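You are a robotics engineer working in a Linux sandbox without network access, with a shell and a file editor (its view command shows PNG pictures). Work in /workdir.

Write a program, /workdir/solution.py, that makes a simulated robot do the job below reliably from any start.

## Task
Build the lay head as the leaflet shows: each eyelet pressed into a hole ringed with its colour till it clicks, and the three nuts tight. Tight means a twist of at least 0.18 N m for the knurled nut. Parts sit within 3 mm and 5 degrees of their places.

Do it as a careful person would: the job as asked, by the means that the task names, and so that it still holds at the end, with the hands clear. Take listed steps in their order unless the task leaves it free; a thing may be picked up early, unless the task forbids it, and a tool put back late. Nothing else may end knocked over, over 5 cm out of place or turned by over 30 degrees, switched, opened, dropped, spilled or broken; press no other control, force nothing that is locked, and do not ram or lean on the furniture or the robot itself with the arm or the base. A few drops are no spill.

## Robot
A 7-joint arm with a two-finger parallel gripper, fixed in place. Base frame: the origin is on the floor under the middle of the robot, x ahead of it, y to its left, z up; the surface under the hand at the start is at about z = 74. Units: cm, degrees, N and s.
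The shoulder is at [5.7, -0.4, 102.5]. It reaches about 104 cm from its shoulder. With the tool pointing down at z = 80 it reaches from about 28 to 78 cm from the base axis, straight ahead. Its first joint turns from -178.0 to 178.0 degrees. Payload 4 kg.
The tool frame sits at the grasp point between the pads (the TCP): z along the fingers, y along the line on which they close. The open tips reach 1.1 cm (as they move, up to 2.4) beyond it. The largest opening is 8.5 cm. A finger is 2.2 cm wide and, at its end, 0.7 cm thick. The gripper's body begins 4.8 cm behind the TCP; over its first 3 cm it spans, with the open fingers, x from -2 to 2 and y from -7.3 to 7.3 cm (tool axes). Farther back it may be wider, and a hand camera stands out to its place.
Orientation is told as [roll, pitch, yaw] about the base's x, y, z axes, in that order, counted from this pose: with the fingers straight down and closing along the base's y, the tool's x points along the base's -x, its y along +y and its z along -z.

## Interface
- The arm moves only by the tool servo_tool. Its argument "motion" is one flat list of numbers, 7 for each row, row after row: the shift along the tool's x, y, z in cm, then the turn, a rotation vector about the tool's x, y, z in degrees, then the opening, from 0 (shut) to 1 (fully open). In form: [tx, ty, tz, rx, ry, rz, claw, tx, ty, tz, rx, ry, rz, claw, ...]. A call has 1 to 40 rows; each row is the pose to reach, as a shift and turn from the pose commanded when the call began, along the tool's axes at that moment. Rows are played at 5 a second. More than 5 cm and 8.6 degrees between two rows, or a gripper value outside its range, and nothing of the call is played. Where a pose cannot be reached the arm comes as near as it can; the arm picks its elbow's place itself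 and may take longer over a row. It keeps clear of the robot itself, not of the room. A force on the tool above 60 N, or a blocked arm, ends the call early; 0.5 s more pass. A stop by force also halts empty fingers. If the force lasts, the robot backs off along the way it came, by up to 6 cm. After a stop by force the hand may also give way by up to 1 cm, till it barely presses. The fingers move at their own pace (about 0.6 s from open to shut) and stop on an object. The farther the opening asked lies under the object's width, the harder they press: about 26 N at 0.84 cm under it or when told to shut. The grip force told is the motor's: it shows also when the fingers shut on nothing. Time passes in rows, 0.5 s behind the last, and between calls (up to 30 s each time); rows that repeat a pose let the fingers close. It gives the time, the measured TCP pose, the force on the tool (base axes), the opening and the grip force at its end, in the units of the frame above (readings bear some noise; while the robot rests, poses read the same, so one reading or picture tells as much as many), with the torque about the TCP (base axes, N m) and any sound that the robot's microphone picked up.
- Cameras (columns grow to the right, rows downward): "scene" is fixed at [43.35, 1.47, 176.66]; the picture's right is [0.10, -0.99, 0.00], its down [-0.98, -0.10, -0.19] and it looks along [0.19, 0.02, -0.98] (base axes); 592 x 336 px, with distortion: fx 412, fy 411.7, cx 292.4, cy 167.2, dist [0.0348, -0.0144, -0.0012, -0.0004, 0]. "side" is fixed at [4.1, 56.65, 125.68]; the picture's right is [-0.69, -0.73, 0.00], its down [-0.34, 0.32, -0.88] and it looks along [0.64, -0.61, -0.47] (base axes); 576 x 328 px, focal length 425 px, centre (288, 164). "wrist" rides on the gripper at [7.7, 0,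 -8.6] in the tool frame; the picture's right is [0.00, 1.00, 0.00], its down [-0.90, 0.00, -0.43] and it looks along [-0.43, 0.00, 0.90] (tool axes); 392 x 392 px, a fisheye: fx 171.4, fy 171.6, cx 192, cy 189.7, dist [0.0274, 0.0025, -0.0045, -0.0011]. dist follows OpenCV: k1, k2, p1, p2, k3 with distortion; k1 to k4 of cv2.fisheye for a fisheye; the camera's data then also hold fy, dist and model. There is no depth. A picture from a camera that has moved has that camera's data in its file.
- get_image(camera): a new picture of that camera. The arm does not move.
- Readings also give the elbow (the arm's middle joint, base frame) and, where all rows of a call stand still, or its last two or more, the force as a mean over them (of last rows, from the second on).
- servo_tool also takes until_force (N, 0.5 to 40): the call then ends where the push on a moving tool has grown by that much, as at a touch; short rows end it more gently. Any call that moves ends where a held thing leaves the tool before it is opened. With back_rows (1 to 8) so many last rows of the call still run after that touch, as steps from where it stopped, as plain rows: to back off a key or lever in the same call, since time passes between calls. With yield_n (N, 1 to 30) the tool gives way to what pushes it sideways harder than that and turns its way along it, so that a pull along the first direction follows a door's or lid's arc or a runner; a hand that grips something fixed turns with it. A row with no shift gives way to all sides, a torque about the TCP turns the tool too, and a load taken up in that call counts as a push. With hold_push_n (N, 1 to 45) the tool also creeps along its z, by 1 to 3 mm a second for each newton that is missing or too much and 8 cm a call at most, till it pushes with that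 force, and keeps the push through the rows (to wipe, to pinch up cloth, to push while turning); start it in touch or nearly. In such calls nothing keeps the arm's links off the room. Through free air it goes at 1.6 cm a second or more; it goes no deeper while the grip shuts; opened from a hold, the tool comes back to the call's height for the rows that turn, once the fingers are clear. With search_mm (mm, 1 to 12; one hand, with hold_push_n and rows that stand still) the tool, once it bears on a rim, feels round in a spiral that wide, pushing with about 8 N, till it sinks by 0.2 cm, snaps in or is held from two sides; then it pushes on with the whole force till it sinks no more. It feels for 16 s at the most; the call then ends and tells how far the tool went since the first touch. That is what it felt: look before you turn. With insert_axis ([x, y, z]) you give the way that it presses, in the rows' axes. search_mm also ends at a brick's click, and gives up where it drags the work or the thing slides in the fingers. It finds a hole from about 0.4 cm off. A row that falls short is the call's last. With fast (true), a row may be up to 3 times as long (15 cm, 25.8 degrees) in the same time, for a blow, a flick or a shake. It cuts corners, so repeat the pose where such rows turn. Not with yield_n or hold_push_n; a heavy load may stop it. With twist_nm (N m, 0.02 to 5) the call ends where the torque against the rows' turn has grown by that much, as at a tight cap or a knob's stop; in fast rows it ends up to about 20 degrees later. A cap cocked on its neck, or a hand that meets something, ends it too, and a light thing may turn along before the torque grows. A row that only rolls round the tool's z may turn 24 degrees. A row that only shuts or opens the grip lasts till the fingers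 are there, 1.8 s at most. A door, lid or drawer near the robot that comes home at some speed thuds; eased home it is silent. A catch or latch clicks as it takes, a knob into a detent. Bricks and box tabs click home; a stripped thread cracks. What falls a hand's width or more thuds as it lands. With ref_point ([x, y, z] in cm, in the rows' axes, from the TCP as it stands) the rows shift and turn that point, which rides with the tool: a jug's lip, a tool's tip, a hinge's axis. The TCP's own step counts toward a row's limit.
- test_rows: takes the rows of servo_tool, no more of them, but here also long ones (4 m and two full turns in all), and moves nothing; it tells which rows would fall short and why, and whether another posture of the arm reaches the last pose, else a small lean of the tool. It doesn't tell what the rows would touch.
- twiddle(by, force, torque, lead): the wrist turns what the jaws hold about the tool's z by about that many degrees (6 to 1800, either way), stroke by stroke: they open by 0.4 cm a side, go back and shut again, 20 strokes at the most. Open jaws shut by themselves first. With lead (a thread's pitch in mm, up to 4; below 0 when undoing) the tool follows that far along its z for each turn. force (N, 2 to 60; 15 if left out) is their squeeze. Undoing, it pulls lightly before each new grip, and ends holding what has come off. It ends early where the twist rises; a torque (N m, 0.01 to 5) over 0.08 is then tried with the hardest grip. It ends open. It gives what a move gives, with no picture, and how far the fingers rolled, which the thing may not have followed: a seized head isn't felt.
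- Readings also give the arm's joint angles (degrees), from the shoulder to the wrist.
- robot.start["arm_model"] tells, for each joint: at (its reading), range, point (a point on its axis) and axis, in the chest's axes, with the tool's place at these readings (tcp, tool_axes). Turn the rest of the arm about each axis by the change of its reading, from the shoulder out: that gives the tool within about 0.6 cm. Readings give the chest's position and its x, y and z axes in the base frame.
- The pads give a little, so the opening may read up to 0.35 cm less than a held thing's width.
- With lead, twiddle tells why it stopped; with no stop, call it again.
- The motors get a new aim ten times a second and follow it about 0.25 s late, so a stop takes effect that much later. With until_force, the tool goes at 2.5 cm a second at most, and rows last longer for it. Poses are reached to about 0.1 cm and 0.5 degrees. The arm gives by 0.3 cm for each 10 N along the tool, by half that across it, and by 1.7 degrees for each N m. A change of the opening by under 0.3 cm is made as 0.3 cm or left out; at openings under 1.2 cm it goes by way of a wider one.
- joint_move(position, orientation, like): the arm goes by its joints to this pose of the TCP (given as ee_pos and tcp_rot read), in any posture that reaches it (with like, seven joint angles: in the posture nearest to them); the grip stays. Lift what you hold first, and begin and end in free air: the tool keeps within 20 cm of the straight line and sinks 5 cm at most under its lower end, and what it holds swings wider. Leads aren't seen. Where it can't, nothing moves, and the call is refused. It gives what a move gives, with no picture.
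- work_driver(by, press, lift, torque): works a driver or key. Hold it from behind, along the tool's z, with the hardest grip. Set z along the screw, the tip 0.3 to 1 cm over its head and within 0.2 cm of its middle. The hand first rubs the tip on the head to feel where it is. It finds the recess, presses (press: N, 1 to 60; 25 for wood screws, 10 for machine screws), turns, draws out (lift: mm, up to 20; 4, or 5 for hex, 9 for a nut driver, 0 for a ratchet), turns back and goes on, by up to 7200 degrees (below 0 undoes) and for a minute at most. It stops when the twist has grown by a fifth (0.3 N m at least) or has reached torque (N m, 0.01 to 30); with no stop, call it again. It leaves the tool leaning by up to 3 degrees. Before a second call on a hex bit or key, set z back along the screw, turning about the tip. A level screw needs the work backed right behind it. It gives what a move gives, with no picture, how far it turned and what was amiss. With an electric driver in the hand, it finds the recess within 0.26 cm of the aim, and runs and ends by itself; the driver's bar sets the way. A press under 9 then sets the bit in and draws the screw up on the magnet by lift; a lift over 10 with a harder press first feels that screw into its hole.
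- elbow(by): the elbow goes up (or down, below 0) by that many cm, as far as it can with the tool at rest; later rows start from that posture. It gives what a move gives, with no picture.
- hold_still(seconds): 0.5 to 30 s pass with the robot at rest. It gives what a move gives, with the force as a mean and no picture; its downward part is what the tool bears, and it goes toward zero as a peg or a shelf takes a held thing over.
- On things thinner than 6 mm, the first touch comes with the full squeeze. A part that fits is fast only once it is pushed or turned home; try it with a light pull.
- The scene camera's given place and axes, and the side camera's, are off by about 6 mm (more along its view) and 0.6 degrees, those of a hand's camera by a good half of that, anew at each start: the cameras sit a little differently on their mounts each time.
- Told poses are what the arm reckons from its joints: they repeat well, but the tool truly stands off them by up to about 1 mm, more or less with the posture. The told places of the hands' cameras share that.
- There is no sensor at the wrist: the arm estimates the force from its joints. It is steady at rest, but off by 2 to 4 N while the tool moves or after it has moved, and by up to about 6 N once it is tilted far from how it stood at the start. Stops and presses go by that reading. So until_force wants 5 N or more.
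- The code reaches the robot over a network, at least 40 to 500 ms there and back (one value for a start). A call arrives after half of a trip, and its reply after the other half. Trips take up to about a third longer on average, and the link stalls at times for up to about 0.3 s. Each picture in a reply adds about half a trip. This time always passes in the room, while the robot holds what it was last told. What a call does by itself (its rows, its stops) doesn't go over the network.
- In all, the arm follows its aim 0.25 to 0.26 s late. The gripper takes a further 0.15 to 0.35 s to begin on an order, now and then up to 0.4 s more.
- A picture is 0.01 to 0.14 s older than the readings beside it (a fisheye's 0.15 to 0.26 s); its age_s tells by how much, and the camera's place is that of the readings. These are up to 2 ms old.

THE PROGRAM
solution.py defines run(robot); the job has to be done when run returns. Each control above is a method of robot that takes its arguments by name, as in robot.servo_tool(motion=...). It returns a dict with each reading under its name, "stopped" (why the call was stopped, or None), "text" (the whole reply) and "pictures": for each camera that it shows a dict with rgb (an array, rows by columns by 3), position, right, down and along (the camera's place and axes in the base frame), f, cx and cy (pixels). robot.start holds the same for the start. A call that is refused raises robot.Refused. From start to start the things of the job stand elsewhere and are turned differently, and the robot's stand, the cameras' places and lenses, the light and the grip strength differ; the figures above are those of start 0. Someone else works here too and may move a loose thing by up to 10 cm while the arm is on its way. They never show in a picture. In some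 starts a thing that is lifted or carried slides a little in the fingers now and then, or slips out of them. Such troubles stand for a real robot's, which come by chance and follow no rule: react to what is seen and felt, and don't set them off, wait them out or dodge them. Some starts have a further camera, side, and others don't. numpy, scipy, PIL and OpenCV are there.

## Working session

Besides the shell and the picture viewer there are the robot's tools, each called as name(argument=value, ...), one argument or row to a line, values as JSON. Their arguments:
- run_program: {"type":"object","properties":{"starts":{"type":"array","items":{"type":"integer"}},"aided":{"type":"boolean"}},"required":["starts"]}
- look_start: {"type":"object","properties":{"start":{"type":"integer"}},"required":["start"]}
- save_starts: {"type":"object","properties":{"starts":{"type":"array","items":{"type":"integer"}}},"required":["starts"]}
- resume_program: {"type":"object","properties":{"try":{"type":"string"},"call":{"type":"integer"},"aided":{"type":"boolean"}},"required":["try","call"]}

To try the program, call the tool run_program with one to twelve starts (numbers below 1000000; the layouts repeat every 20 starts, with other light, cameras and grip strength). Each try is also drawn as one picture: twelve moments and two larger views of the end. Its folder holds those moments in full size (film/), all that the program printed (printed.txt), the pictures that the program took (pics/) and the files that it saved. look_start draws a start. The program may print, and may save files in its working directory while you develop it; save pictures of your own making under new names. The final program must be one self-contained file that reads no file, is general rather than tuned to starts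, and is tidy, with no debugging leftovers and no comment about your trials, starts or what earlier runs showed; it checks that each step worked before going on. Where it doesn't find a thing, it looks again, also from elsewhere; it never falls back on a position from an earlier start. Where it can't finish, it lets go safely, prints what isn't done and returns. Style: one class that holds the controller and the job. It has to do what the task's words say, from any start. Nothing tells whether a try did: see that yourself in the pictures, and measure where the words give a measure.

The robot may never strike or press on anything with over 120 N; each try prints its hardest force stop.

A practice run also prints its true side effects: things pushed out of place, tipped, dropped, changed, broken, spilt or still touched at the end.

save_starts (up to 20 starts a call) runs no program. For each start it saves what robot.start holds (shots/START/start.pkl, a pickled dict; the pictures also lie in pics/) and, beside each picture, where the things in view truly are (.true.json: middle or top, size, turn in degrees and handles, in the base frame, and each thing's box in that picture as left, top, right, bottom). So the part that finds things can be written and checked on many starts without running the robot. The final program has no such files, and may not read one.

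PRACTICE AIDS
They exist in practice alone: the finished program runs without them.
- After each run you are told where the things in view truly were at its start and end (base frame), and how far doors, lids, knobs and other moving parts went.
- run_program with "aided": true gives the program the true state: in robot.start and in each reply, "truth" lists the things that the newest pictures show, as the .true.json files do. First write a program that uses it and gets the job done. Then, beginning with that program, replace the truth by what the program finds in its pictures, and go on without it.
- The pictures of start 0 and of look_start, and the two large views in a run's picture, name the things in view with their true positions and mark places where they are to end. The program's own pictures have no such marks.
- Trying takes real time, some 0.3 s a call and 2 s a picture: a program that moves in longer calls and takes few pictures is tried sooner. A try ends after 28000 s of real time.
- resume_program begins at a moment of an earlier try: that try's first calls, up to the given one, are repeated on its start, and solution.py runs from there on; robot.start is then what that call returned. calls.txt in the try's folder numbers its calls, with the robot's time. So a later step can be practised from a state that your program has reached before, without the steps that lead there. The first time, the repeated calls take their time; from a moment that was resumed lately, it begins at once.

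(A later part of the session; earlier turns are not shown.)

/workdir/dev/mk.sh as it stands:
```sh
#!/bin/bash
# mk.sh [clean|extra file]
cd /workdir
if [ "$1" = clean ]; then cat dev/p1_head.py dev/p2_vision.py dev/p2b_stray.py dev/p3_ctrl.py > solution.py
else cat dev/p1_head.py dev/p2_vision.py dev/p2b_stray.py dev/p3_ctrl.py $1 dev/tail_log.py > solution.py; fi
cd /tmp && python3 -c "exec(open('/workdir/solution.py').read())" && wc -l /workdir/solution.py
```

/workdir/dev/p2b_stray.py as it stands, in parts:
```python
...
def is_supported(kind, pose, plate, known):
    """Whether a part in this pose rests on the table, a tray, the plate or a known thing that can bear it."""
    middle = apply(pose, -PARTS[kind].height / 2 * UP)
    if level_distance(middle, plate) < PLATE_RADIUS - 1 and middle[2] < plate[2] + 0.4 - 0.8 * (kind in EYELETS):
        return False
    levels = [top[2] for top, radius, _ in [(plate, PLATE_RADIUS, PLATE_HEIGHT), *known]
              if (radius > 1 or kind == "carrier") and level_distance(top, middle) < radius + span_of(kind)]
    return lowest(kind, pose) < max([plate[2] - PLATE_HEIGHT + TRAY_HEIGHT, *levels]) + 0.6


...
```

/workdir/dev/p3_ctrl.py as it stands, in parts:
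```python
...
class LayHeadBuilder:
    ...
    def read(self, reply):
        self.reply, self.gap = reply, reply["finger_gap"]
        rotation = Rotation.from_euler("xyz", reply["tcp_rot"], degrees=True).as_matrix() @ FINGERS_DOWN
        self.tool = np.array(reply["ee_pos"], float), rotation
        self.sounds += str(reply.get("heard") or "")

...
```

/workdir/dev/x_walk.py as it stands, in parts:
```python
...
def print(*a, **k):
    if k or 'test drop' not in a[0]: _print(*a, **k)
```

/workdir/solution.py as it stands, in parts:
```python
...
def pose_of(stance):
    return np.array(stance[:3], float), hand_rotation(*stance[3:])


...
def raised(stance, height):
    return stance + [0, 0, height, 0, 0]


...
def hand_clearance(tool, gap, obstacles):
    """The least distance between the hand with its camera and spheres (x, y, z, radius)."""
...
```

```bash
cd /workdir; sed -n 862,1220p solution.py
```

```text
# ---------------------------------------------------------------- the controller and the job

class LayHeadBuilder:
    """Takes the arm through the leaflet's steps and checks each by sight, touch or sound."""

    def __init__(self, robot):
        self.robot = robot
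        self.sounds = ""
        self.read(robot.start)
        self.aim, self.stance = self.tool, stance_of(self.tool, 0)
        self.opening = FULL_GAP
        self.mount = np.zeros(6)
        self.table = TABLE_LEVEL
        self.plate = None
        self.colours = []                              # of the rings, hole by hole
        self.fitted = []                               # (kind, seat in the plate's frame)
        self.stock = []                                # the loose parts seen: kind, pose, quality
        self.held = None
        self.left_at = None                            # where the part in hand was dropped or set down
        self.bumps = []                                # spheres where the fingers met something unseen
        self.misses = []                               # places where the fingers shut on nothing

    # ------------------------------------------------------------ moving

    def read(self, reply):
        self.reply, self.gap = reply, reply["finger_gap"]
        rotation = Rotation.from_euler("xyz", reply["tcp_rot"], degrees=True).as_matrix() @ FINGERS_DOWN
        self.tool = np.array(reply["ee_pos"], float), rotation
        self.sounds += str(reply.get("heard") or "")

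    def resync(self, turned=0.0):
        """Takes the measured pose for the commanded one, after a call that moved the arm by itself."""
        self.aim, self.stance = self.tool, stance_of(self.tool, self.stance[3] + turned)

    def move(self, *path, gap=None, step=4.0, rest=0, **options):
        """Moves through stances on straight lines. Returns whether a force ended the move."""
        self.opening = self.opening if gap is None else min(gap, FULL_GAP)
        stances = [self.stance]
        for goal in path:
            stances += steps_between(stances[-1], goal, step)
        stances += stances[-1:] * rest
        for first in range(1, len(stances), 24):
            leg = stances[first:first + 24]
            rows = [[*relative(self.aim, stance[:3]),
                     *Rotation.from_matrix(self.aim[1].T @ hand_rotation(*stance[3:])).as_rotvec(degrees=True),
                     self.opening / FULL_GAP] for stance in leg]
            parts = int(np.linalg.norm(rows[0][3:6]) // 8) + 1
            rows[:1] = [[*np.multiply(rows[0][:6], count / parts), rows[0][6]] for count in range(1, parts + 1)]
            self.read(self.robot.servo_tool(motion=np.ravel(rows).tolist(), **options))
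            if any(name.startswith("out of reach") for name in self.reply):
                self.resync()
                raise RuntimeError("the arm fell short")
            stop = self.reply["stopped"] or ""
            if "row's line" in stop and "until_force" in options:
                along = leg[-1] - self.stance
                self.stance = self.stance + along * ((self.tool[0] - self.stance[:3]) @ along[:3]
                                                     / (along[:3] @ along[:3]))
                self.aim = pose_of(self.stance)
            elif stop or "hold_push_n" in options:
                self.resync()
            else:
                self.stance, self.aim = leg[-1], pose_of(leg[-1])
            self.check_held()
            if stop:
                return True
        return False

    def check_held(self):
        if self.held and self.gap < self.held.gap - 0.3:
            self.held, self.left_at = None, self.tool[0]
            raise RuntimeError("the part slipped out of the fingers")

    def clear_level(self):
        """The height of the TCP at which the fingers and what they hold pass over the work."""
        below = 2.6
        if self.held:
            kind, slant = self.held.kind, np.hypot(*self.held_pose()[1][:2, 2])
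            below = max(below, self.held.grasp[0][2] + PARTS[kind].height + slant * span_of(kind))
        return self.table + PLATE_HEIGHT + STUD_HEIGHT + 2.2 + below

    def high_over(self, stance):
        return within_reach(raised(stance, max(self.clear_level() - stance[2], 5)))

    def travel(self, goal, gap=None):
        """Goes up, across and down to a stance."""
        level, step = self.clear_level(), 3.0 if self.held else 4.0
        up, over = (within_reach(raised(stance, max(level - stance[2], 0))) for stance in (self.stance, goal))
        rising = [up, up] * bool(up[2] > self.stance[2] + 0.3)
        across = [within_reach(stance) for stance in steps_between(up if rising else self.stance, over, step)]
        if self.move(*rising, *across, *[over, goal] * bool(over[2] > goal[2]), gap=gap, step=step, rest=1):
            raise RuntimeError("the way was blocked: " + self.reply["stopped"])

    def take_work_posture(self):
        """Flips the wrist, high over the near edge of the table."""
        for place in ([44, 8, 106], [48, 0, 104], [44, -10, 108], [40, 20, 104], [40, -20, 104], [52, 4, 100]):
            try:
                self.read(self.robot.joint_move(position=place, orientation=[0, 0, 0], like=WORK_POSTURE))
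            except self.robot.Refused:
                continue
            self.resync()
            return
        raise RuntimeError("the arm cannot take its working posture")

    # ------------------------------------------------------------ looking

    def look(self):
        """A picture from the hand at rest; the commanded pose is also drawn towards the measured one."""
        self.read(self.robot.hold_still(seconds=0.5))
        self.check_held()
        drift, twist = compose(inverse(self.aim), self.tool)
        if np.linalg.norm(drift) > 0.17 or Rotation.from_matrix(twist).magnitude() > np.radians(0.6):
            self.resync()
        drift = 0.25 * (self.tool[0] - self.aim[0])
        self.stance, self.aim = self.stance + np.r_[drift, 0, 0], (self.aim[0] + drift, self.aim[1])
        picture = self.robot.get_image(camera="wrist")["pictures"]["wrist"]
        return make_view(picture, self.tool, self.gap, self.mount)

    def views_of_table(self, near):
        """Pictures from a fan of viewpoints over the table, beginning with those nearest to a point."""
        for radius, tilt, bearings in ((62, 12, range(-36, 37, 18)), (70, 24, range(-27, 28, 18)),
                                       (46, 0, range(-45, 46, 30)), (62, 12, (-54, 54))):
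            for angle in sorted(bearings, key=lambda angle: abs(angle - bearing(near))):
                x, y, _ = SHOULDER + polar(radius, angle)
                self.travel(within_reach(np.array([x, y, self.table + 18, angle, tilt])),
                            gap=None if self.held else FULL_GAP)
                yield self.look()

    def solids(self):
        """What stands on the plate or hangs over it, as cylinders in the plate's frame."""
        solids = [(*polar(*stud)[:2], 0, STUD_HEIGHT, STUD_RADIUS + 0.2) for stud in STUDS]
        parts = [(kind, seat) for kind, seat in self.fitted if kind not in EYELETS]
        if self.held:
            parts.append((self.held.kind, compose(inverse(self.plate), self.held_pose())))
        for kind, pose in parts:
            solids += [(*top[:2], top[2] - height, top[2], radius + 0.15)
                       for top, radius, height in cylinders(kind, pose)]
        return solids

    def fit_plate(self, view, pose, freedom=(0.5, 0.5, 0, 0, 0, 2), search=2):
        filled = [(kind, seat) for kind, seat in self.fitted if kind in EYELETS]
        solids = self.solids()
        return fit_edges([view], lambda eye: plate_model(eye, filled, solids), pose, freedom, search)

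    def detect_plate(self, view, freedom=(1, 1, 0, 0, 0, 4)):
        """The best fit of the plate anywhere in a picture."""
        thirds = (0, 120, 240) if self.fitted else (0,)
        fits = [self.fit_plate(view, (centre, turn([0, 0, third]) @ rotation), freedom, search=3)
                for centre, rotation in find_plate(view, self.table + PLATE_HEIGHT) for third in thirds]
        return max(fits, key=lambda fit: fit.quality, default=SimpleNamespace(quality=0))

    def over_plate(self, height, yaw=0.0):
        return within_reach(np.array([*(self.plate[0] + height * UP), yaw, 0.0]))

    def search_plate(self, freedom=(1, 1, 0, 0, 0, 4)):
        """Looks over the table until the plate shows, and then again from right above it."""
        for view in self.views_of_table(self.plate[0] if self.plate else polar(60, 0)):
            rough = self.detect_plate(view, freedom)
            if rough.quality > 0.3:
                self.plate = self.plate or rough.pose
                self.travel(within_reach(np.array([*rough.pose[0][:2] + [2, 0], self.table + 17, 0, 0])))
                fit = self.detect_plate(self.look(), freedom)
                if fit.quality > 0.7:
                    self.plate = (np.r_[fit.pose[0][:2], self.table + PLATE_HEIGHT], turn([0, 0, heading(fit.pose[1])]))
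                    return
        raise RuntimeError("the lay plate is not to be seen")

    def measure_table(self):
        """Touches the middle of the plate with shut fingers."""
        yaw = wrapped(heading(self.plate[1]), 60)
        self.travel(self.over_plate(12, yaw), gap=0)
        touching = self.over_plate(tip_length(0), yaw)
        if self.move(raised(touching, 1.2), step=0.5, until_force=8) \
                or not self.move(raised(touching, -1.5), step=0.2, until_force=6):
            raise RuntimeError("the plate was not where it was seen")
        self.move(raised(self.stance, -0.3), rest=1)
        level = self.tool[0][2] - tip_length(0)
        self.table, self.plate[0][2] = level - PLATE_HEIGHT, level

    def calibrate(self):
        """Finds the camera's true mount from pictures of the plate all round, and reads the rings."""
        views, fits = [], []
        for aside, height, yaw in ((0, 11.5, -100), (-6, 18, -50), (8, 11.5, 0), (-8, 11.5, 0),
                                   (6, 18, 50), (0, 11.5, 100)):
            self.travel(self.over_plate(height, yaw) + [0, aside, 0, 0, 0], gap=FULL_GAP)
            views.append(self.look())
        for freedom, search in (((1, 1, 0.5, 1, 1, 2), 9), ((0.1, 0.1, 0.1, 0.2, 0.2, 0.3), 0)):
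            fits = [self.fit_plate(view, self.plate, freedom, search) for view in views]
            if min(fit.quality for fit in fits) < 0.7:
                raise RuntimeError("the plate did not stay in sight")
            mount, self.plate, error = adjust_mount(fits, self.plate)
        if error > 0.2:
            raise RuntimeError("the pictures of the plate disagree")
        self.mount = mount
        self.colours = ring_kinds(views, self.plate)

    def prepare(self):
        self.search_plate(freedom=(1, 1, 0.5, 1, 1, 4))
        self.measure_table()
        self.calibrate()
        for view in islice(self.views_of_table(polar(60, -90)), 5):
            self.notice(view)

    def track_plate(self, view):
        """Brings the plate's pose up to date. Returns how far the plate has moved."""
        before = self.plate
        fit = self.fit_plate(view, self.plate)
        if fit.quality < 0.7:
            fit = self.detect_plate(view)
        if fit.quality > 0.7:
            self.plate = fit.pose
        else:
            self.search_plate()
        return level_distance(apply(before, polar(9, [0, 120, 240])), apply(self.plate, polar(9, [0, 120, 240]))).max()

    def notice(self, view):
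        """Brings the stock up to date: what shows beside the plate is added, what fails to show is dropped."""
        seen = [item for item in find_stored_parts(view, self.table)
                if level_distance(on_level(view.eye, item.pose[0], self.plate[0][2]), self.plate[0]) > PLATE_RADIUS]
        for old in self.stock[:]:
            again = next((item for item in seen if same_part(item, old)), None)
            if again:
                again.sightings += old.sightings
            if again or (level_distance(old.pose[0], view.eye) < 0.6 * (view.eye[2] - old.pose[0][2])
                         and in_sight(view, old.pose[0] + polar(2.0, np.arange(0, 360, 45))).all()):
                self.forget(old)
        self.stock += seen

    def forget(self, item):
        self.stock = [other for other in self.stock if other is not item]

    def find(self, kind):
        """A loose part of a kind: the surest and handiest that is known, else the first that shows, else None."""
        views = self.views_of_table(self.tool[0])
        while not any(item.kind == kind for item in self.stock):
            view = next(views, None)
            if view is None:
                return None
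            self.notice(view)
        return max((item for item in self.stock if item.kind == kind),
                   key=lambda item: min(item.sightings, 2) - 0.01 * level_distance(item.pose[0], SHOULDER))

    # ------------------------------------------------------------ planning grasps

    def known_things(self, without=None):
        """The studs, the fitted parts and the stock, as upright cylinders (top, radius, height)."""
        posts = [(apply(self.plate, polar(*stud, STUD_HEIGHT)), STUD_RADIUS, STUD_HEIGHT) for stud in STUDS]
        for kind, seat in self.fitted:
            posts += cylinders(kind, compose(self.plate, seat))
        for item in self.stock:
            if item is not without and item.sightings > 1:
                posts += cylinders(item.kind, item.pose)
        return posts

    def obstacles(self, near, without=None):
        """Spheres that stand for the things round a point."""
        posts = self.known_things(without)
        if level_distance(near, self.plate[0]) > PLATE_RADIUS:
            rim = self.plate[0] + polar(PLATE_RADIUS - 0.6, np.arange(0, 360, 6))
            posts += [(top, 0.6, PLATE_HEIGHT) for top in rim]
        return np.vstack([[0, 0, 0, 0], *self.bumps] + [post(top, radius, height) for top, radius, height in posts
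                                                        if 0.5 < level_distance(top, near) < 16])

    def best_stance(self, kind, grasp, top, yaws, rise, obstacles):
        """Of these yaws, the stance at a part's top with room for the fingers, in reach up to a rise above."""
        best, best_merit = None, -np.inf
        for yaw in yaws:
            stance = holding_stance(grasp, top, yaw)
            if reach(raised(stance, rise)) < (FULL_REACH if kind == "nut" else EASY_REACH):
                room = hand_clearance(pose_of(stance), 2 * PARTS[kind].radius + 1.2, obstacles)
                merit = min(room, 0.8) - 0.004 * abs(yaw - bearing(top))
                if room > 0.1 and merit > best_merit:
                    best, best_merit = stance, merit
        return best

    def placing_stance(self, kind, grasp, seat):
        top = apply(self.plate, seat[0])
        yaws = range(30 if kind == "nut" else -90, 91, 5)
        if kind == "carrier":
            yaws = [wrapped(heading(self.plate[1]) - grasp_angles(grasp)[1], 120) + third for third in (-120, 0, 120)]
            yaws = [yaw for yaw in yaws if abs(yaw) < 100]
        rise = STUD_HEIGHT + 0.7 + PARTS[kind].height - PARTS[kind].seat
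        obstacles = self.obstacles(top)
        if kind in ("nut", "die"):
            obstacles = obstacles[obstacles[:, 2] > top[2] - 1.0]
        return self.best_stance(kind, grasp, top, yaws, rise, np.vstack([[0, 0, 0, 0], obstacles]))

    def picking_stance(self, item, seat):
        """The least tilted stance in which an upright part can be both taken and fitted, or None."""
        obstacles = self.obstacles(item.pose[0], without=item)
        yaws = range(-90, 91, 5)
        if item.kind == "carrier":
            yaws = wrapped(heading(item.pose[1]), 60) + np.array([-60, 0, 60])
        for tilt in range(0, 39, 2):
            stance = self.best_stance(item.kind, plan_grasp(item.kind, tilt), item.pose[0], yaws, 4, obstacles)
            if stance is not None:
                grasp = plan_grasp(item.kind, tilt, heading(item.pose[1]) - stance[3])
                if self.placing_stance(item.kind, grasp, seat) is not None:
                    return stance
        return None

    def turning_plan(self, item):
        """Of the ways to take a part that lies anyhow, the one with room that turns it up best."""
        kind, (top, rotation) = item.kind, item.pose
        poses = [item.pose] + [(top - PARTS[kind].height * rotation[:, 2], rotation * [1, -1, -1])] * (kind in STEEL)
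        middle = apply(item.pose, -PARTS[kind].height / 2 * UP)
        obstacles = self.obstacles(middle, without=item)
        obstacles = obstacles[(obstacles[:, 2] > lowest(kind, item.pose) + 0.15) | (obstacles[:, 3] == 0)]
        best, best_merit = None, -np.inf
        for pose, yaw, tilt in product(poses, bearing(top) + np.arange(-120, 151, 6), range(LEAST_TILT, 37, 4)):
            plan = plan_turn(kind, pose, yaw, tilt)
            tool = pose_of(plan.stance)
            camera_is_clear = level_distance(apply(tool, LENS), SHOULDER) < max(72, level_distance(top, SHOULDER) - 8)
            if camera_is_clear and LEAST_REACH < reach(raised(plan.stance, 5)) < EASY_REACH:
                room = hand_clearance(tool, plan.width + 0.9, obstacles)
                merit = 4 * min(room, 0.1) + min(room, 0.5) - plan.left / 60 - (tilt / 80) ** 2 - (plan.last / 200) ** 2
                if merit > best_merit:
                    best, best_merit = plan, merit
        if best is None:
            raise RuntimeError(f"the {kind} lies out of reach")
        return best

    # ------------------------------------------------------------ taking and placing

    def held_pose(self):
        return compose(self.tool, self.held.grasp)

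    def track_held(self, view):
        """Brings the held part's pose up to date, if it has slid in the fingers."""
        fit = fit_in_fingers(view, self.held.kind, self.held_pose())
        if fit.quality > 0.65 and abs(fit.pose[0][2] - self.held_pose()[0][2]) > 0.14:
            self.held.grasp = compose(inverse(self.tool), fit.pose)

    def hover(self, item, seat):
        """Brings the open fingers high over an upright part. Returns whether there is room to take it."""
        stance = self.picking_stance(item, seat)
        if stance is not None:
            self.travel(self.high_over(stance), gap=2 * PARTS[item.kind].radius + 1.2)
        return stance is not None

    def spot(self, kind, seat):
        """Hovers over a part of the stock that is still where it was seen. Returns it with the picture, or None."""
        for _ in range(10):
            item = self.find(kind)
            if item is None:
                return None
            if not self.hover(item, seat):
                self.forget(item)
                return self.retrieve(kind, seat, [item.pose[0]])
            view = self.look()
            self.notice(view)
            self.forget(item)
            again = next((new for new in self.stock if same_part(new, item)), None)
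            if again:
                return again, view
        return None

    def close_in(self, item, view, seat):
        """Looks at a part again from close by. Returns the stance that takes it."""
```

```bash
cd /workdir; sed -n 1220,1564p solution.py
```

```text
        """Looks at a part again from close by. Returns the stance that takes it."""
        kind, stance = item.kind, self.picking_stance(item, seat)
        self.forget(item)
        self.left_at = item.pose[0]
        if stance is None:
            raise RuntimeError(f"there is no room to take the {kind}")
        self.move(within_reach(raised(stance, min(6, self.stance[2] - stance[2]))), rest=1)
        if self.move(raised(stance, PARTS[kind].grip + 1.2), step=1.0, rest=1, until_force=10):
            self.bumped(kind)
        close, turns = self.look(), (0, 0, 2 * (kind == "carrier"))
        both = fit_part([view, close], kind, item.pose, (0.5, 0.5, 0.5, *turns), search=3)
        if both.quality > 0.7 and abs(both.pose[0][2] - item.pose[0][2]) > 0.45:
            item.pose = both.pose
        fit = fit_part([close], kind, item.pose, (0.3, 0.3, 0, *turns), search=2)
        if fit.quality < 0.6:
            raise RuntimeError(f"the {kind} is not where it was seen")
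        item.pose = fit.pose
        return holding_stance(plan_grasp(kind, stance[4]), item.pose[0], stance[3])

    def bumped(self, kind):
        """Marks the places of the finger tips as taken, so that the next try comes another way."""
        for side in (-1, 1):
            self.bumps.append([*apply(self.tool, [0, side * (self.gap / 2 + 0.7), tip_length(self.gap)]), 0.3])
        raise RuntimeError(f"the fingers met something beside the {kind}")

    def take(self, kind, seat):
        """Takes the part that was left lying, else one from the stock, else one from wherever it lies."""
        part = PARTS[kind]
        found = (self.left_at is not None and self.retrieve(kind, seat, [self.left_at])
                 or self.spot(kind, seat) or self.retrieve(kind, seat, self.search_points()))
        if not found:
            raise LookupError(f"no {kind} is to be seen")
        item, view = found
        stance = self.close_in(item, view, seat)
        self.move(raised(stance, part.grip + 0.6))
        self.move(stance, step=0.4, until_force=6)
        if self.tool[0][2] > stance[2] + 0.3:
            self.bumped(kind)
        self.move(self.stance, gap=0, rest=3)
        if abs(self.gap - 2 * part.radius) > 0.25:
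            raise RuntimeError(f"the fingers did not shut on the {kind}")
        position, rotation = compose(inverse(self.tool), item.pose)
        self.lift(kind, (position * [1, 0, 1], plan_grasp(kind, stance[4], heading(item.pose[1]) - stance[3])[1]))

    def lift(self, kind, grasp):
        self.held = SimpleNamespace(kind=kind, gap=self.gap, grasp=grasp)
        self.left_at, self.bumps, self.misses = None, [], []
        self.move(raised(self.stance, 2.5), step=0.6)

    def ease(self):
        """Stops pushing or pulling."""
        if abs(self.tool[0][2] - self.stance[2]) > 0.1:
            self.move(raised(self.stance, self.tool[0][2] - self.stance[2]))

    def release(self):
        """Opens the fingers a little and draws them up clear of the part."""
        part = PARTS[self.held.kind]
        self.held, self.left_at = None, self.held_pose()[0]
        self.ease()
        self.move(self.stance, gap=self.gap + 1.1, rest=2)
        self.move(raised(self.stance, part.grip + 1.0), step=1.0)

    def height_over(self, seat):
        return self.held_pose()[0][2] - apply(self.plate, seat[0])[2]

    def line_up(self, seat):
        """Brings the held part to just above its hole or stud. Returns the stance that seats it."""
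        kind = self.held.kind
        for _ in range(5):
            stance = self.placing_stance(kind, self.held.grasp, seat)
            if stance is None:
                raise RuntimeError(f"there is no room to fit the {kind}")
            self.travel(within_reach(raised(stance, self.clear_level() - stance[2])))
            for rise in (PARTS[kind].entry + 0.7, None):
                view = self.look()
                self.track_held(view)
                if self.track_plate(view) > 0.5:
                    break
                yaw = stance[3]
                if kind == "carrier":
                    yaw += wrapped(heading(self.plate[1]) - grasp_angles(self.held.grasp)[1] - yaw, 120)
                stance = holding_stance(self.held.grasp, apply(self.plate, seat[0]), yaw)
                if rise is None:
                    return stance
                self.move(within_reach(raised(stance, self.stance[2] - stance[2] - 1)))
                if self.move(raised(stance, rise), step=1.0, rest=1, until_force=10):
                    break
        raise RuntimeError(f"the {kind} cannot be lined up")

    def lower(self, stance, seat, rest_on=0.0):
        """Lowers the held part until it bears. Returns how far above its seat that is."""
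        self.move(raised(stance, PARTS[self.held.kind].entry + 0.4))
        self.move(raised(stance, PARTS[self.held.kind].entry - 0.4), step=0.15, until_force=7) \
            or self.move(raised(stance, rest_on - 0.5), step=0.3, until_force=7)
        return self.height_over(seat)

    def feel_in(self, seat):
        """Feels round with a part that bears on a rim. Returns how far above its seat it ends."""
        self.move(self.stance, rest=3, hold_push_n=9, search_mm=5, insert_axis=(-self.aim[1][2]).tolist())
        return self.height_over(seat)

    def insert(self, kind, seat, deep_enough):
        """Takes a part and lowers it into its hole or on its stud, to within deep_enough of its seat."""
        if not self.held:
            self.take(kind, seat)
        self.sounds = ""
        stance = self.line_up(seat)
        left = self.lower(stance, seat)
        if left > deep_enough:
            self.feel_in(seat)
            self.move(raised(self.stance, -self.height_over(seat) - 0.5), step=0.3, until_force=7)
            left = self.height_over(seat)
        if left > deep_enough and not self.clicked():
            raise RuntimeError(f"the {kind} stops {left:.1f} cm above its seat")

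    # ------------------------------------------------------------ getting a dropped part back

    def look_round(self, point):
        """Three slanting pictures of a point, from all round it."""
        centre = drawn_in(point, 66)
        views = []
        for yaw in bearing(point) + np.array([105, 0, -105]) * (1 if self.stance[3] > bearing(point) else -1):
            x, y, _ = centre - polar(3.0, yaw)
            self.travel(within_reach(np.array([x, y, self.clear_level(), yaw, -12.0])), gap=FULL_GAP)
            views.append(self.look())
        return views

    def search_points(self):
        """Points that cover the table within reach, the nearest to the plate first; then points between them."""
        points = []
        for grid in ([(72, range(-54, 55, 18)), (44, range(-52, 53, 26))],
                     [(56, range(-50, 51, 20)), (72, range(-45, 46, 18))]):
            points += sorted((SHOULDER + polar(radius, angle) for radius, angles in grid for angle in angles),
                             key=lambda point: level_distance(point, self.plate[0]))
        return points

    def locate(self, kind, seat, points):
        """A part that lies anyhow near one of the points, seen from right round it, or None."""
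        def strays(point):
            views = self.look_round(point)
            fits = find_strays(views, kind, point, self.plate[0], self.known_things(), compose(self.plate, seat))
            return [fit for fit in fits if sum(level_distance(miss, fit.pose[0]) < 2 for miss in self.misses) < 2]

        for point in points:
            for fit in strays(point):
                place = fit.pose[0]
                if level_distance(place, point) > 6:
                    fit = next((again for again in strays(place) if level_distance(again.pose[0], place) < 6), None)
                if fit:
                    return SimpleNamespace(kind=kind, pose=fit.pose, sightings=1)
        return None

    def retrieve(self, kind, seat, points):
        """Finds a stray part, stands it up if need be and hovers over it. Returns it with the picture, or None."""
        for _ in range(6):
            self.left_at, item = None, self.locate(kind, seat, points)
            if item is None:
                return None
            self.stock = [other for other in self.stock if level_distance(other.pose[0], item.pose[0]) > 1.5]
            self.left_at = item.pose[0]
            if lean(item.pose[1]) < (3 if kind == "carrier" else 12):
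                item.pose = item.pose[0], turn([0, 0, heading(item.pose[1])])
                if self.hover(item, seat):
                    return item, self.look()
            self.turn_up(item)
            points = [self.left_at]
        raise RuntimeError(f"the {kind} does not stand up")

    def turn_up(self, item):
        """Takes a part as it lies and sets it down on the bare table, as upright as the hand can turn it."""
        kind, plan = item.kind, self.turning_plan(item)
        self.travel(self.high_over(plan.stance), gap=plan.width + 0.9)
        self.move(within_reach(raised(plan.stance, self.stance[2] - plan.stance[2] - 1)))
        if self.move(raised(plan.stance, 3), step=1.0, rest=1, until_force=10):
            self.bumped(kind)
        if self.move(raised(plan.stance, -0.5), step=0.3, until_force=6):
            self.move(raised(self.stance, self.tool[0][2] - self.stance[2] + 0.1))
        if self.tool[0][2] > plan.stance[2] + max(plan.depth - 0.1, 0.4):
            self.bumped(kind)
        self.move(self.stance, gap=0, rest=3)
        if self.gap < 0.9:
            self.misses.append(item.pose[0])
            raise RuntimeError(f"the fingers did not shut on the {kind}")
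        self.lift(kind, compose(inverse(self.tool), item.pose))
        self.set_down(plan.last)

    def set_down(self, tilt):
        """Sets the held part down on the bare table between the plate and the robot, with the hand at a tilt."""
        held = self.held
        point = self.plate[0] - polar(PLATE_RADIUS + 11, bearing(self.plate[0]))
        yaw = bearing(point) - (72 if tilt > 25 else 0)
        part = compose((np.zeros(3), hand_rotation(yaw, tilt)), held.grasp)
        stance = np.r_[point[:2] - part[0][:2], self.table - lowest(held.kind, part), yaw, tilt]
        high = raised(stance, self.clear_level() - stance[2])
        self.travel(np.r_[high[:4], self.stance[4]])
        self.travel(high)
        if not self.move(raised(stance, 2.0), step=1.0, until_force=12):
            self.move(raised(stance, -2.0), step=0.2, until_force=6)
        self.release()
        self.move(high, step=2.0)
        self.travel(high * [1, 1, 1, 1, 0])
        self.take_work_posture()

    # ------------------------------------------------------------ the steps

    def clicked(self):
        return self.sounds.rfind("snap") > self.sounds.rfind("pop")

    def push(self, force):
        """Presses straight down from a touch, by as much as the arm gives under that force."""
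        self.move(raised(self.stance, -force / STIFFNESS), step=0.25, rest=2)

    def press_home(self):
        """Presses on an eyelet with the shut fingers, ever harder, until it clicks."""
        for force in (36, 52):
            self.move(self.stance, gap=0, rest=2)
            self.move(raised(self.stance, -3), step=0.3, until_force=6)
            self.push(force)
            self.ease()
            if self.clicked():
                return
        raise RuntimeError("the eyelet did not click")

    def fit_eyelet(self, kind, seat):
        self.insert(kind, seat, 0.35)
        self.push(20)
        self.release()
        if not self.clicked():
            self.press_home()

    def fit_loose(self, kind, seat):
        self.insert(kind, seat, 0.6)
        self.release()

    def start_nut(self, kind, seat):
        """Sets a nut on its stud, gives it a third of a turn and tries it with a light pull."""
        if not self.held:
            self.take(kind, seat)
        entry = PARTS[kind].entry
        if abs(self.lower(self.line_up(seat), seat, rest_on=entry) - entry) > 0.4:
            raise RuntimeError("the nut does not rest on its stud")
        self.move(raised(self.stance, -0.3))
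        self.move(self.stance + [0, 0, -0.05, -120, 0], rest=1)
        level = self.tool[0][2]
        self.move(raised(self.stance, 0.65), rest=2)
        if self.tool[0][2] > level + 0.17:
            raise RuntimeError("the nut did not catch its thread")
        self.ease()

    def bears_twist(self):
        """Whether the nut between the fingers stands up to a slow turn with the hardest grip."""
        self.move(self.stance * [1, 1, 1, 0, 0], gap=self.gap)
        self.move(self.stance, gap=0, rest=3)
        for torque in (NUT_TORQUE + 0.05, NUT_TORQUE - 0.05):
            if self.move(*[self.stance - [0, 0, 0, angle, 0] for angle in range(2, 31, 2)], twist_nm=torque):
                return True
        return False

    def tighten_nut(self):
        """Runs a nut down, and makes sure with one slow turn that it bears the twist."""
        held, rolled = self.held, 0
        for _ in range(8):
            self.held, joint = None, self.reply["joint angles"][6]
            self.read(self.robot.twiddle(by=1800, force=15, torque=NUT_TORQUE, lead=NUT_PITCH))
            self.resync(turned=self.reply["joint angles"][6] - joint)
            rolled += self.reply["fingers rolled"]
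            if (self.reply["stopped"] or rolled > 2200) and self.bears_twist():
                self.held = held
                self.release()
                if rolled < 1200:
                    raise RuntimeError("the nut jams before it is down")
                return
        raise RuntimeError("the nut does not get tight")

    def steps(self):
        """The leaflet's steps in their order: (how, kind, seat in the plate's frame)."""
        steps = [(self.fit_eyelet, kind, hole) for kind in EYELETS
                 for hole, colour in zip(HOLES, self.colours) if colour == kind]
        steps += [(self.fit_loose, "spacer", stud) for stud in STUDS] + [(self.fit_loose, "carrier", (0, 0))]
        steps += [(self.start_nut, "nut", stud) for stud in STUDS] + [(self.fit_loose, "die", (0, 0))]
        return [(how, kind, (polar(*place, PARTS[kind].seat), np.eye(3))) for how, kind, place in steps]

    def persist(self, action, *arguments):
        """Does a step; when it goes wrong, draws back and tries again, every other time afresh."""
        for attempt in range(TRIES):
            try:
                if attempt:
                    self.draw_back()
                if attempt and attempt % 2 == 0:
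                    self.start_afresh()
                return action(*arguments)
            except (RuntimeError, ValueError, self.robot.Refused) as trouble:
                if attempt == TRIES - 1:
                    raise
                print(f"Trying again: {trouble}")

    def draw_back(self):
        if not self.held:
            self.move(self.stance, gap=self.gap + 1.0, rest=2)
        self.move(within_reach(raised(self.stance, max(self.clear_level() - self.stance[2], 0))), step=1.5)

    def start_afresh(self):
        """Sets down what the hand holds, to be gripped anew, and takes the working posture."""
        if self.held:
            self.set_down(grasp_angles(self.held.grasp)[0])
        else:
            self.move(within_reach(raised(self.stance, max(self.table + 22 - self.stance[2], 0))))
            self.take_work_posture()

    def build(self):
        self.take_work_posture()
        self.persist(self.prepare)
        for how, kind, seat in self.steps():
            self.persist(how, kind, seat)
            if kind == "nut":
                self.tighten_nut()
            self.fitted.append((kind, seat))
            self.left_at = None
        self.travel(self.over_plate(18) + [-4, 0, 0, 0, 0], gap=FULL_GAP)

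    def let_go(self):
        """Sets down what the hand holds and draws the hand clear."""
        for _ in range(3):
            try:
                self.draw_back()
                if self.held:
                    self.set_down(grasp_angles(self.held.grasp)[0])
                return
            except (RuntimeError, self.robot.Refused) as trouble:
                print(f"Cannot let go yet: {trouble}")

    def run(self):
        try:
            self.build()
        except Exception as trouble:
            print(f"Stopping: {trouble}")
            self.let_go()
        fitted = [kind for kind, _ in self.fitted]
        missing = [f"{part.count - fitted.count(kind)} x {kind}" for kind, part in PARTS.items()
                   if fitted.count(kind) < part.count]
        print("Not fitted: " + ", ".join(missing) if missing else "The lay head is built.")


def run(robot):
    LayHeadBuilder(robot).run()
```

```bash
cd /workdir; sed -i 's/level_distance(middle, plate) < PLATE_RADIUS - 1 and/level_distance(middle, plate) < PLATE_RADIUS and/' dev/p2b_stray.py; grep -n "level_distance(middle, plate)" dev/p2b_stray.py; ls; ls -d */*034* 2>/dev/null; cat dev/sum.py; cat dev/tail_log.py
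```

```text
173:    if level_distance(middle, plate) < PLATE_RADIUS and middle[2] < plate[2] + 0.4 - 0.8 * (kind in EYELETS):
dev
pics
runs
shots
solution.py
start0
runs/034_start48
runs/034_start51
runs/034_start53
runs/034_start56
import sys,re
exec(open('/workdir/dev/t7.py').read().split("if __name__=='__main__':\n  ims")[0])
r=sys.argv[1]; last=0; kind=None; out=[]; nl=0
for i,l in enumerate(open(rundir(r)+'/short.log')):
    s=l.strip()
    m=re.search(r'PIC v(\d+)',s)
    if m: last=int(m[1])
    if s.startswith('DROP'): kind=s.split()[1]; out.append(f'L{i+1} '+s)
    elif s.startswith('> locate'): kind=s.split()[2]; first=last+1; pend=True
    elif s.startswith('< locate'):
        m=re.search(r'P\(\[(.*?)\],\[(.*?)\]',s); p=np.array(m[1].split(),float); R=turn(np.array(m[2].split(),float)); c=apply((p,R),[0,0,-PARTS[kind].height/2])
        T=[t for t in truths([load(r,last-k) for k in range(3)]) if t[0]==kind]; t=min(T,key=lambda t:np.linalg.norm(t[1]-c),default=None)
        out.append(f'   v{first}-{last} found {c.round(1)} lean {lean(R):.0f}'+(f' | truth d {(c-t[1]).round(1)} tilt {t[2]}' if t and np.linalg.norm(t[1]-c)<3 else ' | no truth'))
    elif s.startswith('< turning_plan'): out.append('      plan '+re.sub(r'\s+',' ',s[15:]))
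    elif s.startswith('!'):
        e=s.split(None,2)[2]
        if 'test drop' not in e and not (out and out[-1].endswith(e)): out.append(f'      L{i+1} v{last} {e}')
    elif s.startswith('SKIP'): out.append(s)
    elif 'crack' in s or 'shatter' in s: out.append(f'L{i+1} '+s[:200])
a,b=(int(x) for x in sys.argv[2:4]) if len(sys.argv)>2 else (0,999)
print('\n'.join(o.replace('RuntimeError','') for o in out[a:b])); print(len(out))


# ---- dev logging
import pickle as _pk, time as _t, traceback as _tb
np.set_printoptions(suppress=True,precision=2,linewidth=250)
_L=open('short.log','w'); _S=dict(n=0,depth=0,truth=None,b=None,calls=0)
def log(*a): print(' '*_S['depth'],*a,file=_L,flush=True)
_SKIP=('time_s','ee_pos','tcp_rot','ft_force','moment','finger_gap','finger_force','stopped','text','pictures','truth','elbow','chest position','chest axes','joint angles',"joints allow a turn about the tool's z of",'arm_model','mean force')
def _r(x):
    if isinstance(x,SimpleNamespace):
        if hasattr(x,'quality'): return f"fit({_r(getattr(x,'pose',None))},q={x.quality:.2f},n={getattr(x,'count',0)})"
        if hasattr(x,'image'): return 'view'
        return '{'+','.join(f'{k}={_r(v)}' for k,v in vars(x).items())+'}'
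    if isinstance(x,tuple) and len(x)==2 and getattr(x[1],'shape',0)==(3,3): return f"P({np.round(x[0],2)},{Rotation.from_matrix(x[1]).as_rotvec(degrees=True).round(1)})"
    if isinstance(x,(list,tuple)): return '['+','.join(_r(v) for v in x[:14])+']'
    if callable(x): return x.__name__
    if isinstance(x,dict): return ''
    if isinstance(x,float): return f'{x:.2f}'
    return str(x)[:150]
class _Proxy:
    def __init__(s,r): s._r=r; s.start=r.start; s.Refused=r.Refused
    def __getattr__(s,name):
        f=getattr(s._r,name)
        def g(**kw):
            try: l=f(**kw)
            except s.Refused as e: log('REFUSED',name,e); raise
            _S['calls']+=1; b=_S['b']
            if name=='get_image':
                p=dict(l['pictures'][kw['camera']]); p['png']=cv2.imencode('.png',p.pop('rgb'))[1]
                _pk.dump(dict(p,ee=b.tool[0],R=b.tool[1],gap=b.gap,mount=b.mount,truth=l.get('truth'),plate=b.plate,held=b.held and vars(b.held),stock=[vars(i) for i in b.stock],fitted=b.fitted,table=b.table),open(f"v{_S['n']:03d}.pkl",'wb'))
                log(f"#{_S['calls']} PIC v{_S['n']:03d}"); _S['n']+=1; return l
            if name=='test_rows': log(l['text']); return l
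            e=''
            if name=='servo_tool':
                e=np.array(l['ee_pos'])-apply(b.aim,kw['motion'][-7:-4])
            st=(l['stopped'] or '').replace('the force on the tool changed by as much as was asked; the commanded pose now lies on the row\'s line, as far along as the tool got','TOUCH')
            log(f"#{_S['calls']}",name[:5],l['time_s'],np.array(l['ee_pos']),l['tcp_rot'],'e',e,'F',l.get('mean force') or l['ft_force'],'Mz',l['moment'][2],'g',l['finger_gap'],l['finger_force'],'q',np.round(l['joint angles']).astype(int) if name!='hold_still' else '',{k:v for k,v in kw.items() if k not in('motion','seconds')} or '',st,{k:v for k,v in l.items() if k not in _SKIP and not k.startswith('stopped')} or '')
            return l
        return g
def _wrap(name,f):
    def g(s,*a,**k):
        _S['b']=s; quiet=name in('turning_plan','fit_plate','track_held','detect_plate','height_over','track_plate','picking_stance','find')
        if not quiet: log('>',name,*[_r(x) for x in a],k or '')
        _S['depth']+=1
        try: out=f(s,*a,**k)
        except Exception as e:
            _S['depth']-=1; log('!',name,repr(e))
            if not isinstance(e,RuntimeError): log(_tb.format_exc())
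            raise
        _S['depth']-=1
        if out is not None: log('<',name,_r(out))
        return out
    return g
for _n,_f in list(vars(LayHeadBuilder).items()):
    if callable(_f) and _n not in('__init__','read','resync','move','check_held','clear_level','high_over','look','solids','over_plate','held_pose','views_of_table','travel','obstacles','best_stance','placing_stance','steps','persist','run','clicked','forget','known_things','search_points'): setattr(LayHeadBuilder,_n,_wrap(_n,_f))
_run=run
def run(robot):
    try: _run(_Proxy(robot)); _S['b'].look()
    except Exception as e: print('CRASH',repr(e)); log(_tb.format_exc())
    finally:
        b=_S['b']; log('END mount',b.mount,'plate',_r(b.plate),'table',b.table,b.colours,'cpu',_t.process_time())
```

```bash
cd /workdir; python3 dev/sum.py 34_53 | tail -30; grep -n "met something" runs/034_start53/short.log | head
```

```text
L984 DROP carrier [69.26 -4.18 88.13] first view 75
   v75-80 found [ 73.1 -10.2  76.2] lean 15 | truth d [-1.5  0.3  0.2] tilt 16
      plan {stance=[ 73.15 -10.35 77.67 -74.84 -4. ],width=5.18,depth=1.00,last=11.26,left=0.51}
   v81-83 found [43.5  1.9 75.1] lean 0 | truth d [-0.7 -1.5  0. ] tilt 0
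L1077 DROP carrier [65.42  2.84 87.8 ] first view 86
   v86-88 found [62.2  2.7 78.2] lean 0 | truth d [ 0.4 -1.5  0.1] tilt 0
L1126 DROP carrier [65.46  2.89 87.93] first view 91
   v91-93 found [62.1  2.7 78.1] lean 0 | truth d [ 0.5 -1.5  0. ] tilt 0
L1219 DROP nut [67.   -2.85 88.27] first view 100
      L1267 v107 ('the nut is not where it was seen')
   v108-110 found [ 59.4 -21.8  75.9] lean 0 | no truth
L1388 DROP nut [61.46 -2.76 88.36] first view 117
   v117-122 found [70.4 -0.8 77.1] lean 178 | no truth
      plan {stance=[ 69.98 -0.58 78.56 149.25 -16. ],width=2.82,depth=0.43,last=54.00,left=107.92}
      L1427 v122 ('the fingers met something beside the nut')
   v123-128 found [ 49.4 -20.   75. ] lean 179 | no truth
      plan {stance=[ 49.9 -20.15 76.49 -12.78 -16. ],width=2.78,depth=0.40,last=54.00,left=108.97}
   v129-131 found [42.7  4.  75.4] lean 60 | no truth
      plan {stance=[ 42.74 3.5 76.87 -85.18 -8. ],width=2.82,depth=1.00,last=52.19,left=1.04}
   v132-134 found [43.7  1.7 75.1] lean 0 | no truth
   v166-171 found [70.4 -0.9 77.2] lean 177 | no truth
      plan {stance=[ 70.15 -1.37 78.58 -120.85 -16. ],width=2.80,depth=0.45,last=54.00,left=107.00}
      L1741 v171 ('the fingers met something beside the nut')
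   v193-198 found [70.5 -0.9 77.1] lean 178 | no truth
      plan {stance=[ 70.7 -1.38 78.56 -66.82 -16. ],width=2.78,depth=0.42,last=54.00,left=107.85}
      L1869 v198 ('the fingers met something beside the nut')
      L2081 v249 LookupError('no nut is to be seen')
27
1427:      ! bumped RuntimeError('the fingers met something beside the nut')
1428:     ! turn_up RuntimeError('the fingers met something beside the nut')
1429:    ! retrieve RuntimeError('the fingers met something beside the nut')
1430:   ! take RuntimeError('the fingers met something beside the nut')
1431:  ! start_nut RuntimeError('the fingers met something beside the nut')
1741:      ! bumped RuntimeError('the fingers met something beside the nut')
1742:     ! turn_up RuntimeError('the fingers met something beside the nut')
1743:    ! retrieve RuntimeError('the fingers met something beside the nut')
1744:   ! take RuntimeError('the fingers met something beside the nut')
1745:  ! start_nut RuntimeError('the fingers met something beside the nut')
```

```bash
cd /workdir; sed -n '1420,1436p;1734,1742p;1862,1870p' runs/034_start53/short.log | cut -c1-330
```

```text
     < locate {kind=nut,pose=P([70.4  -0.84 76.07],[-179.9   -0.     3.7]),sightings=1}
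     > turn_up {kind=nut,pose=P([70.4  -0.84 76.07],[-179.9   -0.     3.7]),sightings=1} 
      < turning_plan {stance=[ 69.98  -0.58  78.56 149.25 -16.  ],width=2.82,depth=0.43,last=54.00,left=107.92}
      #721 servo 1663.2 [69.96 -0.61 87.52] [0.1, 16.2, 149.2] e [-0.02 -0.03  0.  ] F [-1.4, 2.1, -1.1] Mz -0.07 g 3.73 0.1 q [ -25   62  -67   74 -108  -74  106]   
      #722 servo 1664.0 [70.02 -0.6  86.59] [0.1, 16.2, 149.2] e [ 0.04 -0.02  0.07] F [-0.2, 0.3, 1.0] Mz -0.02 g 3.73 0.1 q [ -25   62  -67   74 -108  -73  105]   
      #723 servo 1665.3 [70.04 -0.51 86.57] [-0.1, 16.3, 149.3] e [0.06 0.07 5.01] F [-0.6, 0.8, 1.4] Mz -0.03 g 3.73 0.0 q [ -25   62  -67   75 -108  -73  105] {'until_force': 10} stopped in row 2: TOUCH 
      > bumped nut 
      ! bumped RuntimeError('the fingers met something beside the nut')
     ! turn_up RuntimeError('the fingers met something beside the nut')
    ! retrieve RuntimeError('the fingers met something beside the nut')
   ! take RuntimeError('the fingers met something beside the nut')
  ! start_nut RuntimeError('the fingers met something beside the nut')
  > draw_back 
   #724 servo 1666.7 [69.98 -0.58 86.45] [-0.1, 16.3, 149.3] e [-0.   -0.   -0.12] F [-0.19, 0.93, 0.1] Mz -0.05 g 4.72 0.1 q [ -25   62  -67   75 -107  -73  105]   
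   #725 servo 1667.5 [70.   -0.6  87.44] [-0.2, 16.3, 149.2] e [ 0.02 -0.02 -0.08] F [-1.6, 0.8, 0.4] Mz 0.11 g 4.72 0.0 q [ -25   62  -67   74 -108  -73  105]   
  > start_afresh 
   #726 servo 1668.7 [69.95 -0.61 95.94] [0.0, 16.1, 148.9] e [-0.03 -0.03 -0.08] F [-0.2, -0.2, -1.0] Mz 0.01 g 4.72 0.0 q [ -24   56  -70   66 -114  -81  112]   
     < locate {kind=nut,pose=P([70.4  -0.95 76.1 ],[177.7  -0.   -3.3]),sightings=1}
     > turn_up {kind=nut,pose=P([70.4  -0.95 76.1 ],[177.7  -0.   -3.3]),sightings=1} 
      < turning_plan {stance=[  70.15   -1.37   78.58 -120.85  -16.  ],width=2.80,depth=0.45,last=54.00,left=107.00}
      #929 servo 2309.4 [70.13 -1.4  87.5 ] [0.1, 16.1, -120.8] e [-0.02 -0.03 -0.02] F [-0.9, -1.3, 2.4] Mz 0.0 g 3.67 0.1 q [ -27   56  -45   64 -155  -62 -130]   
      #930 servo 2310.2 [70.13 -1.37 86.49] [0.1, 16.0, -120.8] e [-0.02  0.   -0.03] F [0.6, -1.1, 1.2] Mz 0.03 g 3.67 0.2 q [ -27   57  -44   65 -155  -61 -130]   
      #931 servo 2312.5 [70.21 -1.44 83.92] [0.0, 16.0, -120.8] e [ 0.06 -0.07  2.34] F [0.0, -0.5, 3.1] Mz 0.05 g 3.67 0.3 q [ -27   59  -44   66 -154  -58 -130] {'until_force': 10} stopped in row 4: TOUCH 
      > bumped nut 
      ! bumped RuntimeError('the fingers met something beside the nut')
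     ! turn_up RuntimeError('the fingers met something beside the nut')
     > turn_up {kind=nut,pose=P([70.5  -0.92 76.05],[178.    0.    1.4]),sightings=1} 
      < turning_plan {stance=[ 70.7   -1.38  78.56 -66.82 -16.  ],width=2.78,depth=0.42,last=54.00,left=107.85}
      #1016 servo 2510.7 [70.68 -1.46 87.61] [-0.2, 15.9, -60.1] e [-0.03  0.02  0.09] F [0.7, -0.3, 0.3] Mz 0.04 g 3.67 0.0 q [ -18   75  -71   28 -129 -101  -70]   
      #1017 servo 2511.7 [70.68 -1.36 87.53] [0.2, 16.1, -66.8] e [-0.02  0.02  0.01] F [-0.1, -0.3, 0.8] Mz -0.14 g 3.67 0.0 q [ -21   74  -71   34 -130  -97  -79]   
      #1018 servo 2512.6 [70.72 -1.37 86.53] [0.1, 16.1, -66.8] e [0.02 0.01 0.01] F [-0.8, -0.2, 1.3] Mz -0.1 g 3.67 0.0 q [ -21   74  -71   34 -130  -96  -79]   
      #1019 servo 2514.0 [70.8  -1.36 86.08] [0.3, 16.2, -66.8] e [0.1  0.02 4.52] F [-0.2, -1.0, 3.3] Mz -0.06 g 3.67 0.3 q [ -21   75  -71   35 -130  -95  -79] {'until_force': 10} stopped in row 2: TOUCH 
      > bumped nut 
      ! bumped RuntimeError('the fingers met something beside the nut')
     ! turn_up RuntimeError('the fingers met something beside the nut')
```

```bash
cd /workdir; python3 - <<'E'
p='dev/p3_ctrl.py'
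s=open(p).read()
old="""                room = hand_clearance(tool, plan.width + 0.9, obstacles)
"""
new="""                room = min(hand_clearance(pose_of(raised(plan.stance, rise)), plan.width + 0.9, obstacles)
                           for rise in (0, 2, 4, 6))
"""
assert s.count(old)==1
s=s.replace(old,new)
open(p,'w').write(s)
E
dev/mk.sh clean; awk 'length>120{print FILENAME": "FNR}' solution.py; python3 -m pyflakes solution.py 2>&1 | head; python3 - <<'E'
import re,ast
s=open('/workdir/solution.py').read()
t=ast.parse(s)
names=set()
for n in ast.walk(t):
    if isinstance(n,(ast.FunctionDef,)): names.add(n.name)
for n in t.body:
    if isinstance(n,ast.Assign):
        for x in ast.walk(n.targets[0]):
            if isinstance(x,ast.Name): names.add(x.id)
    if isinstance(n,(ast.Import,ast.ImportFrom)):
        for a in n.names: names.add(a.asname or a.name)
print([n for n in names if len(re.findall(r'\b'+n+r'\b',s))<2])
E
cp solution.py dev/solution_v035.py
```

```text
1565 /workdir/solution.py
python3.13: No module named pyflakes
['__init__']
```

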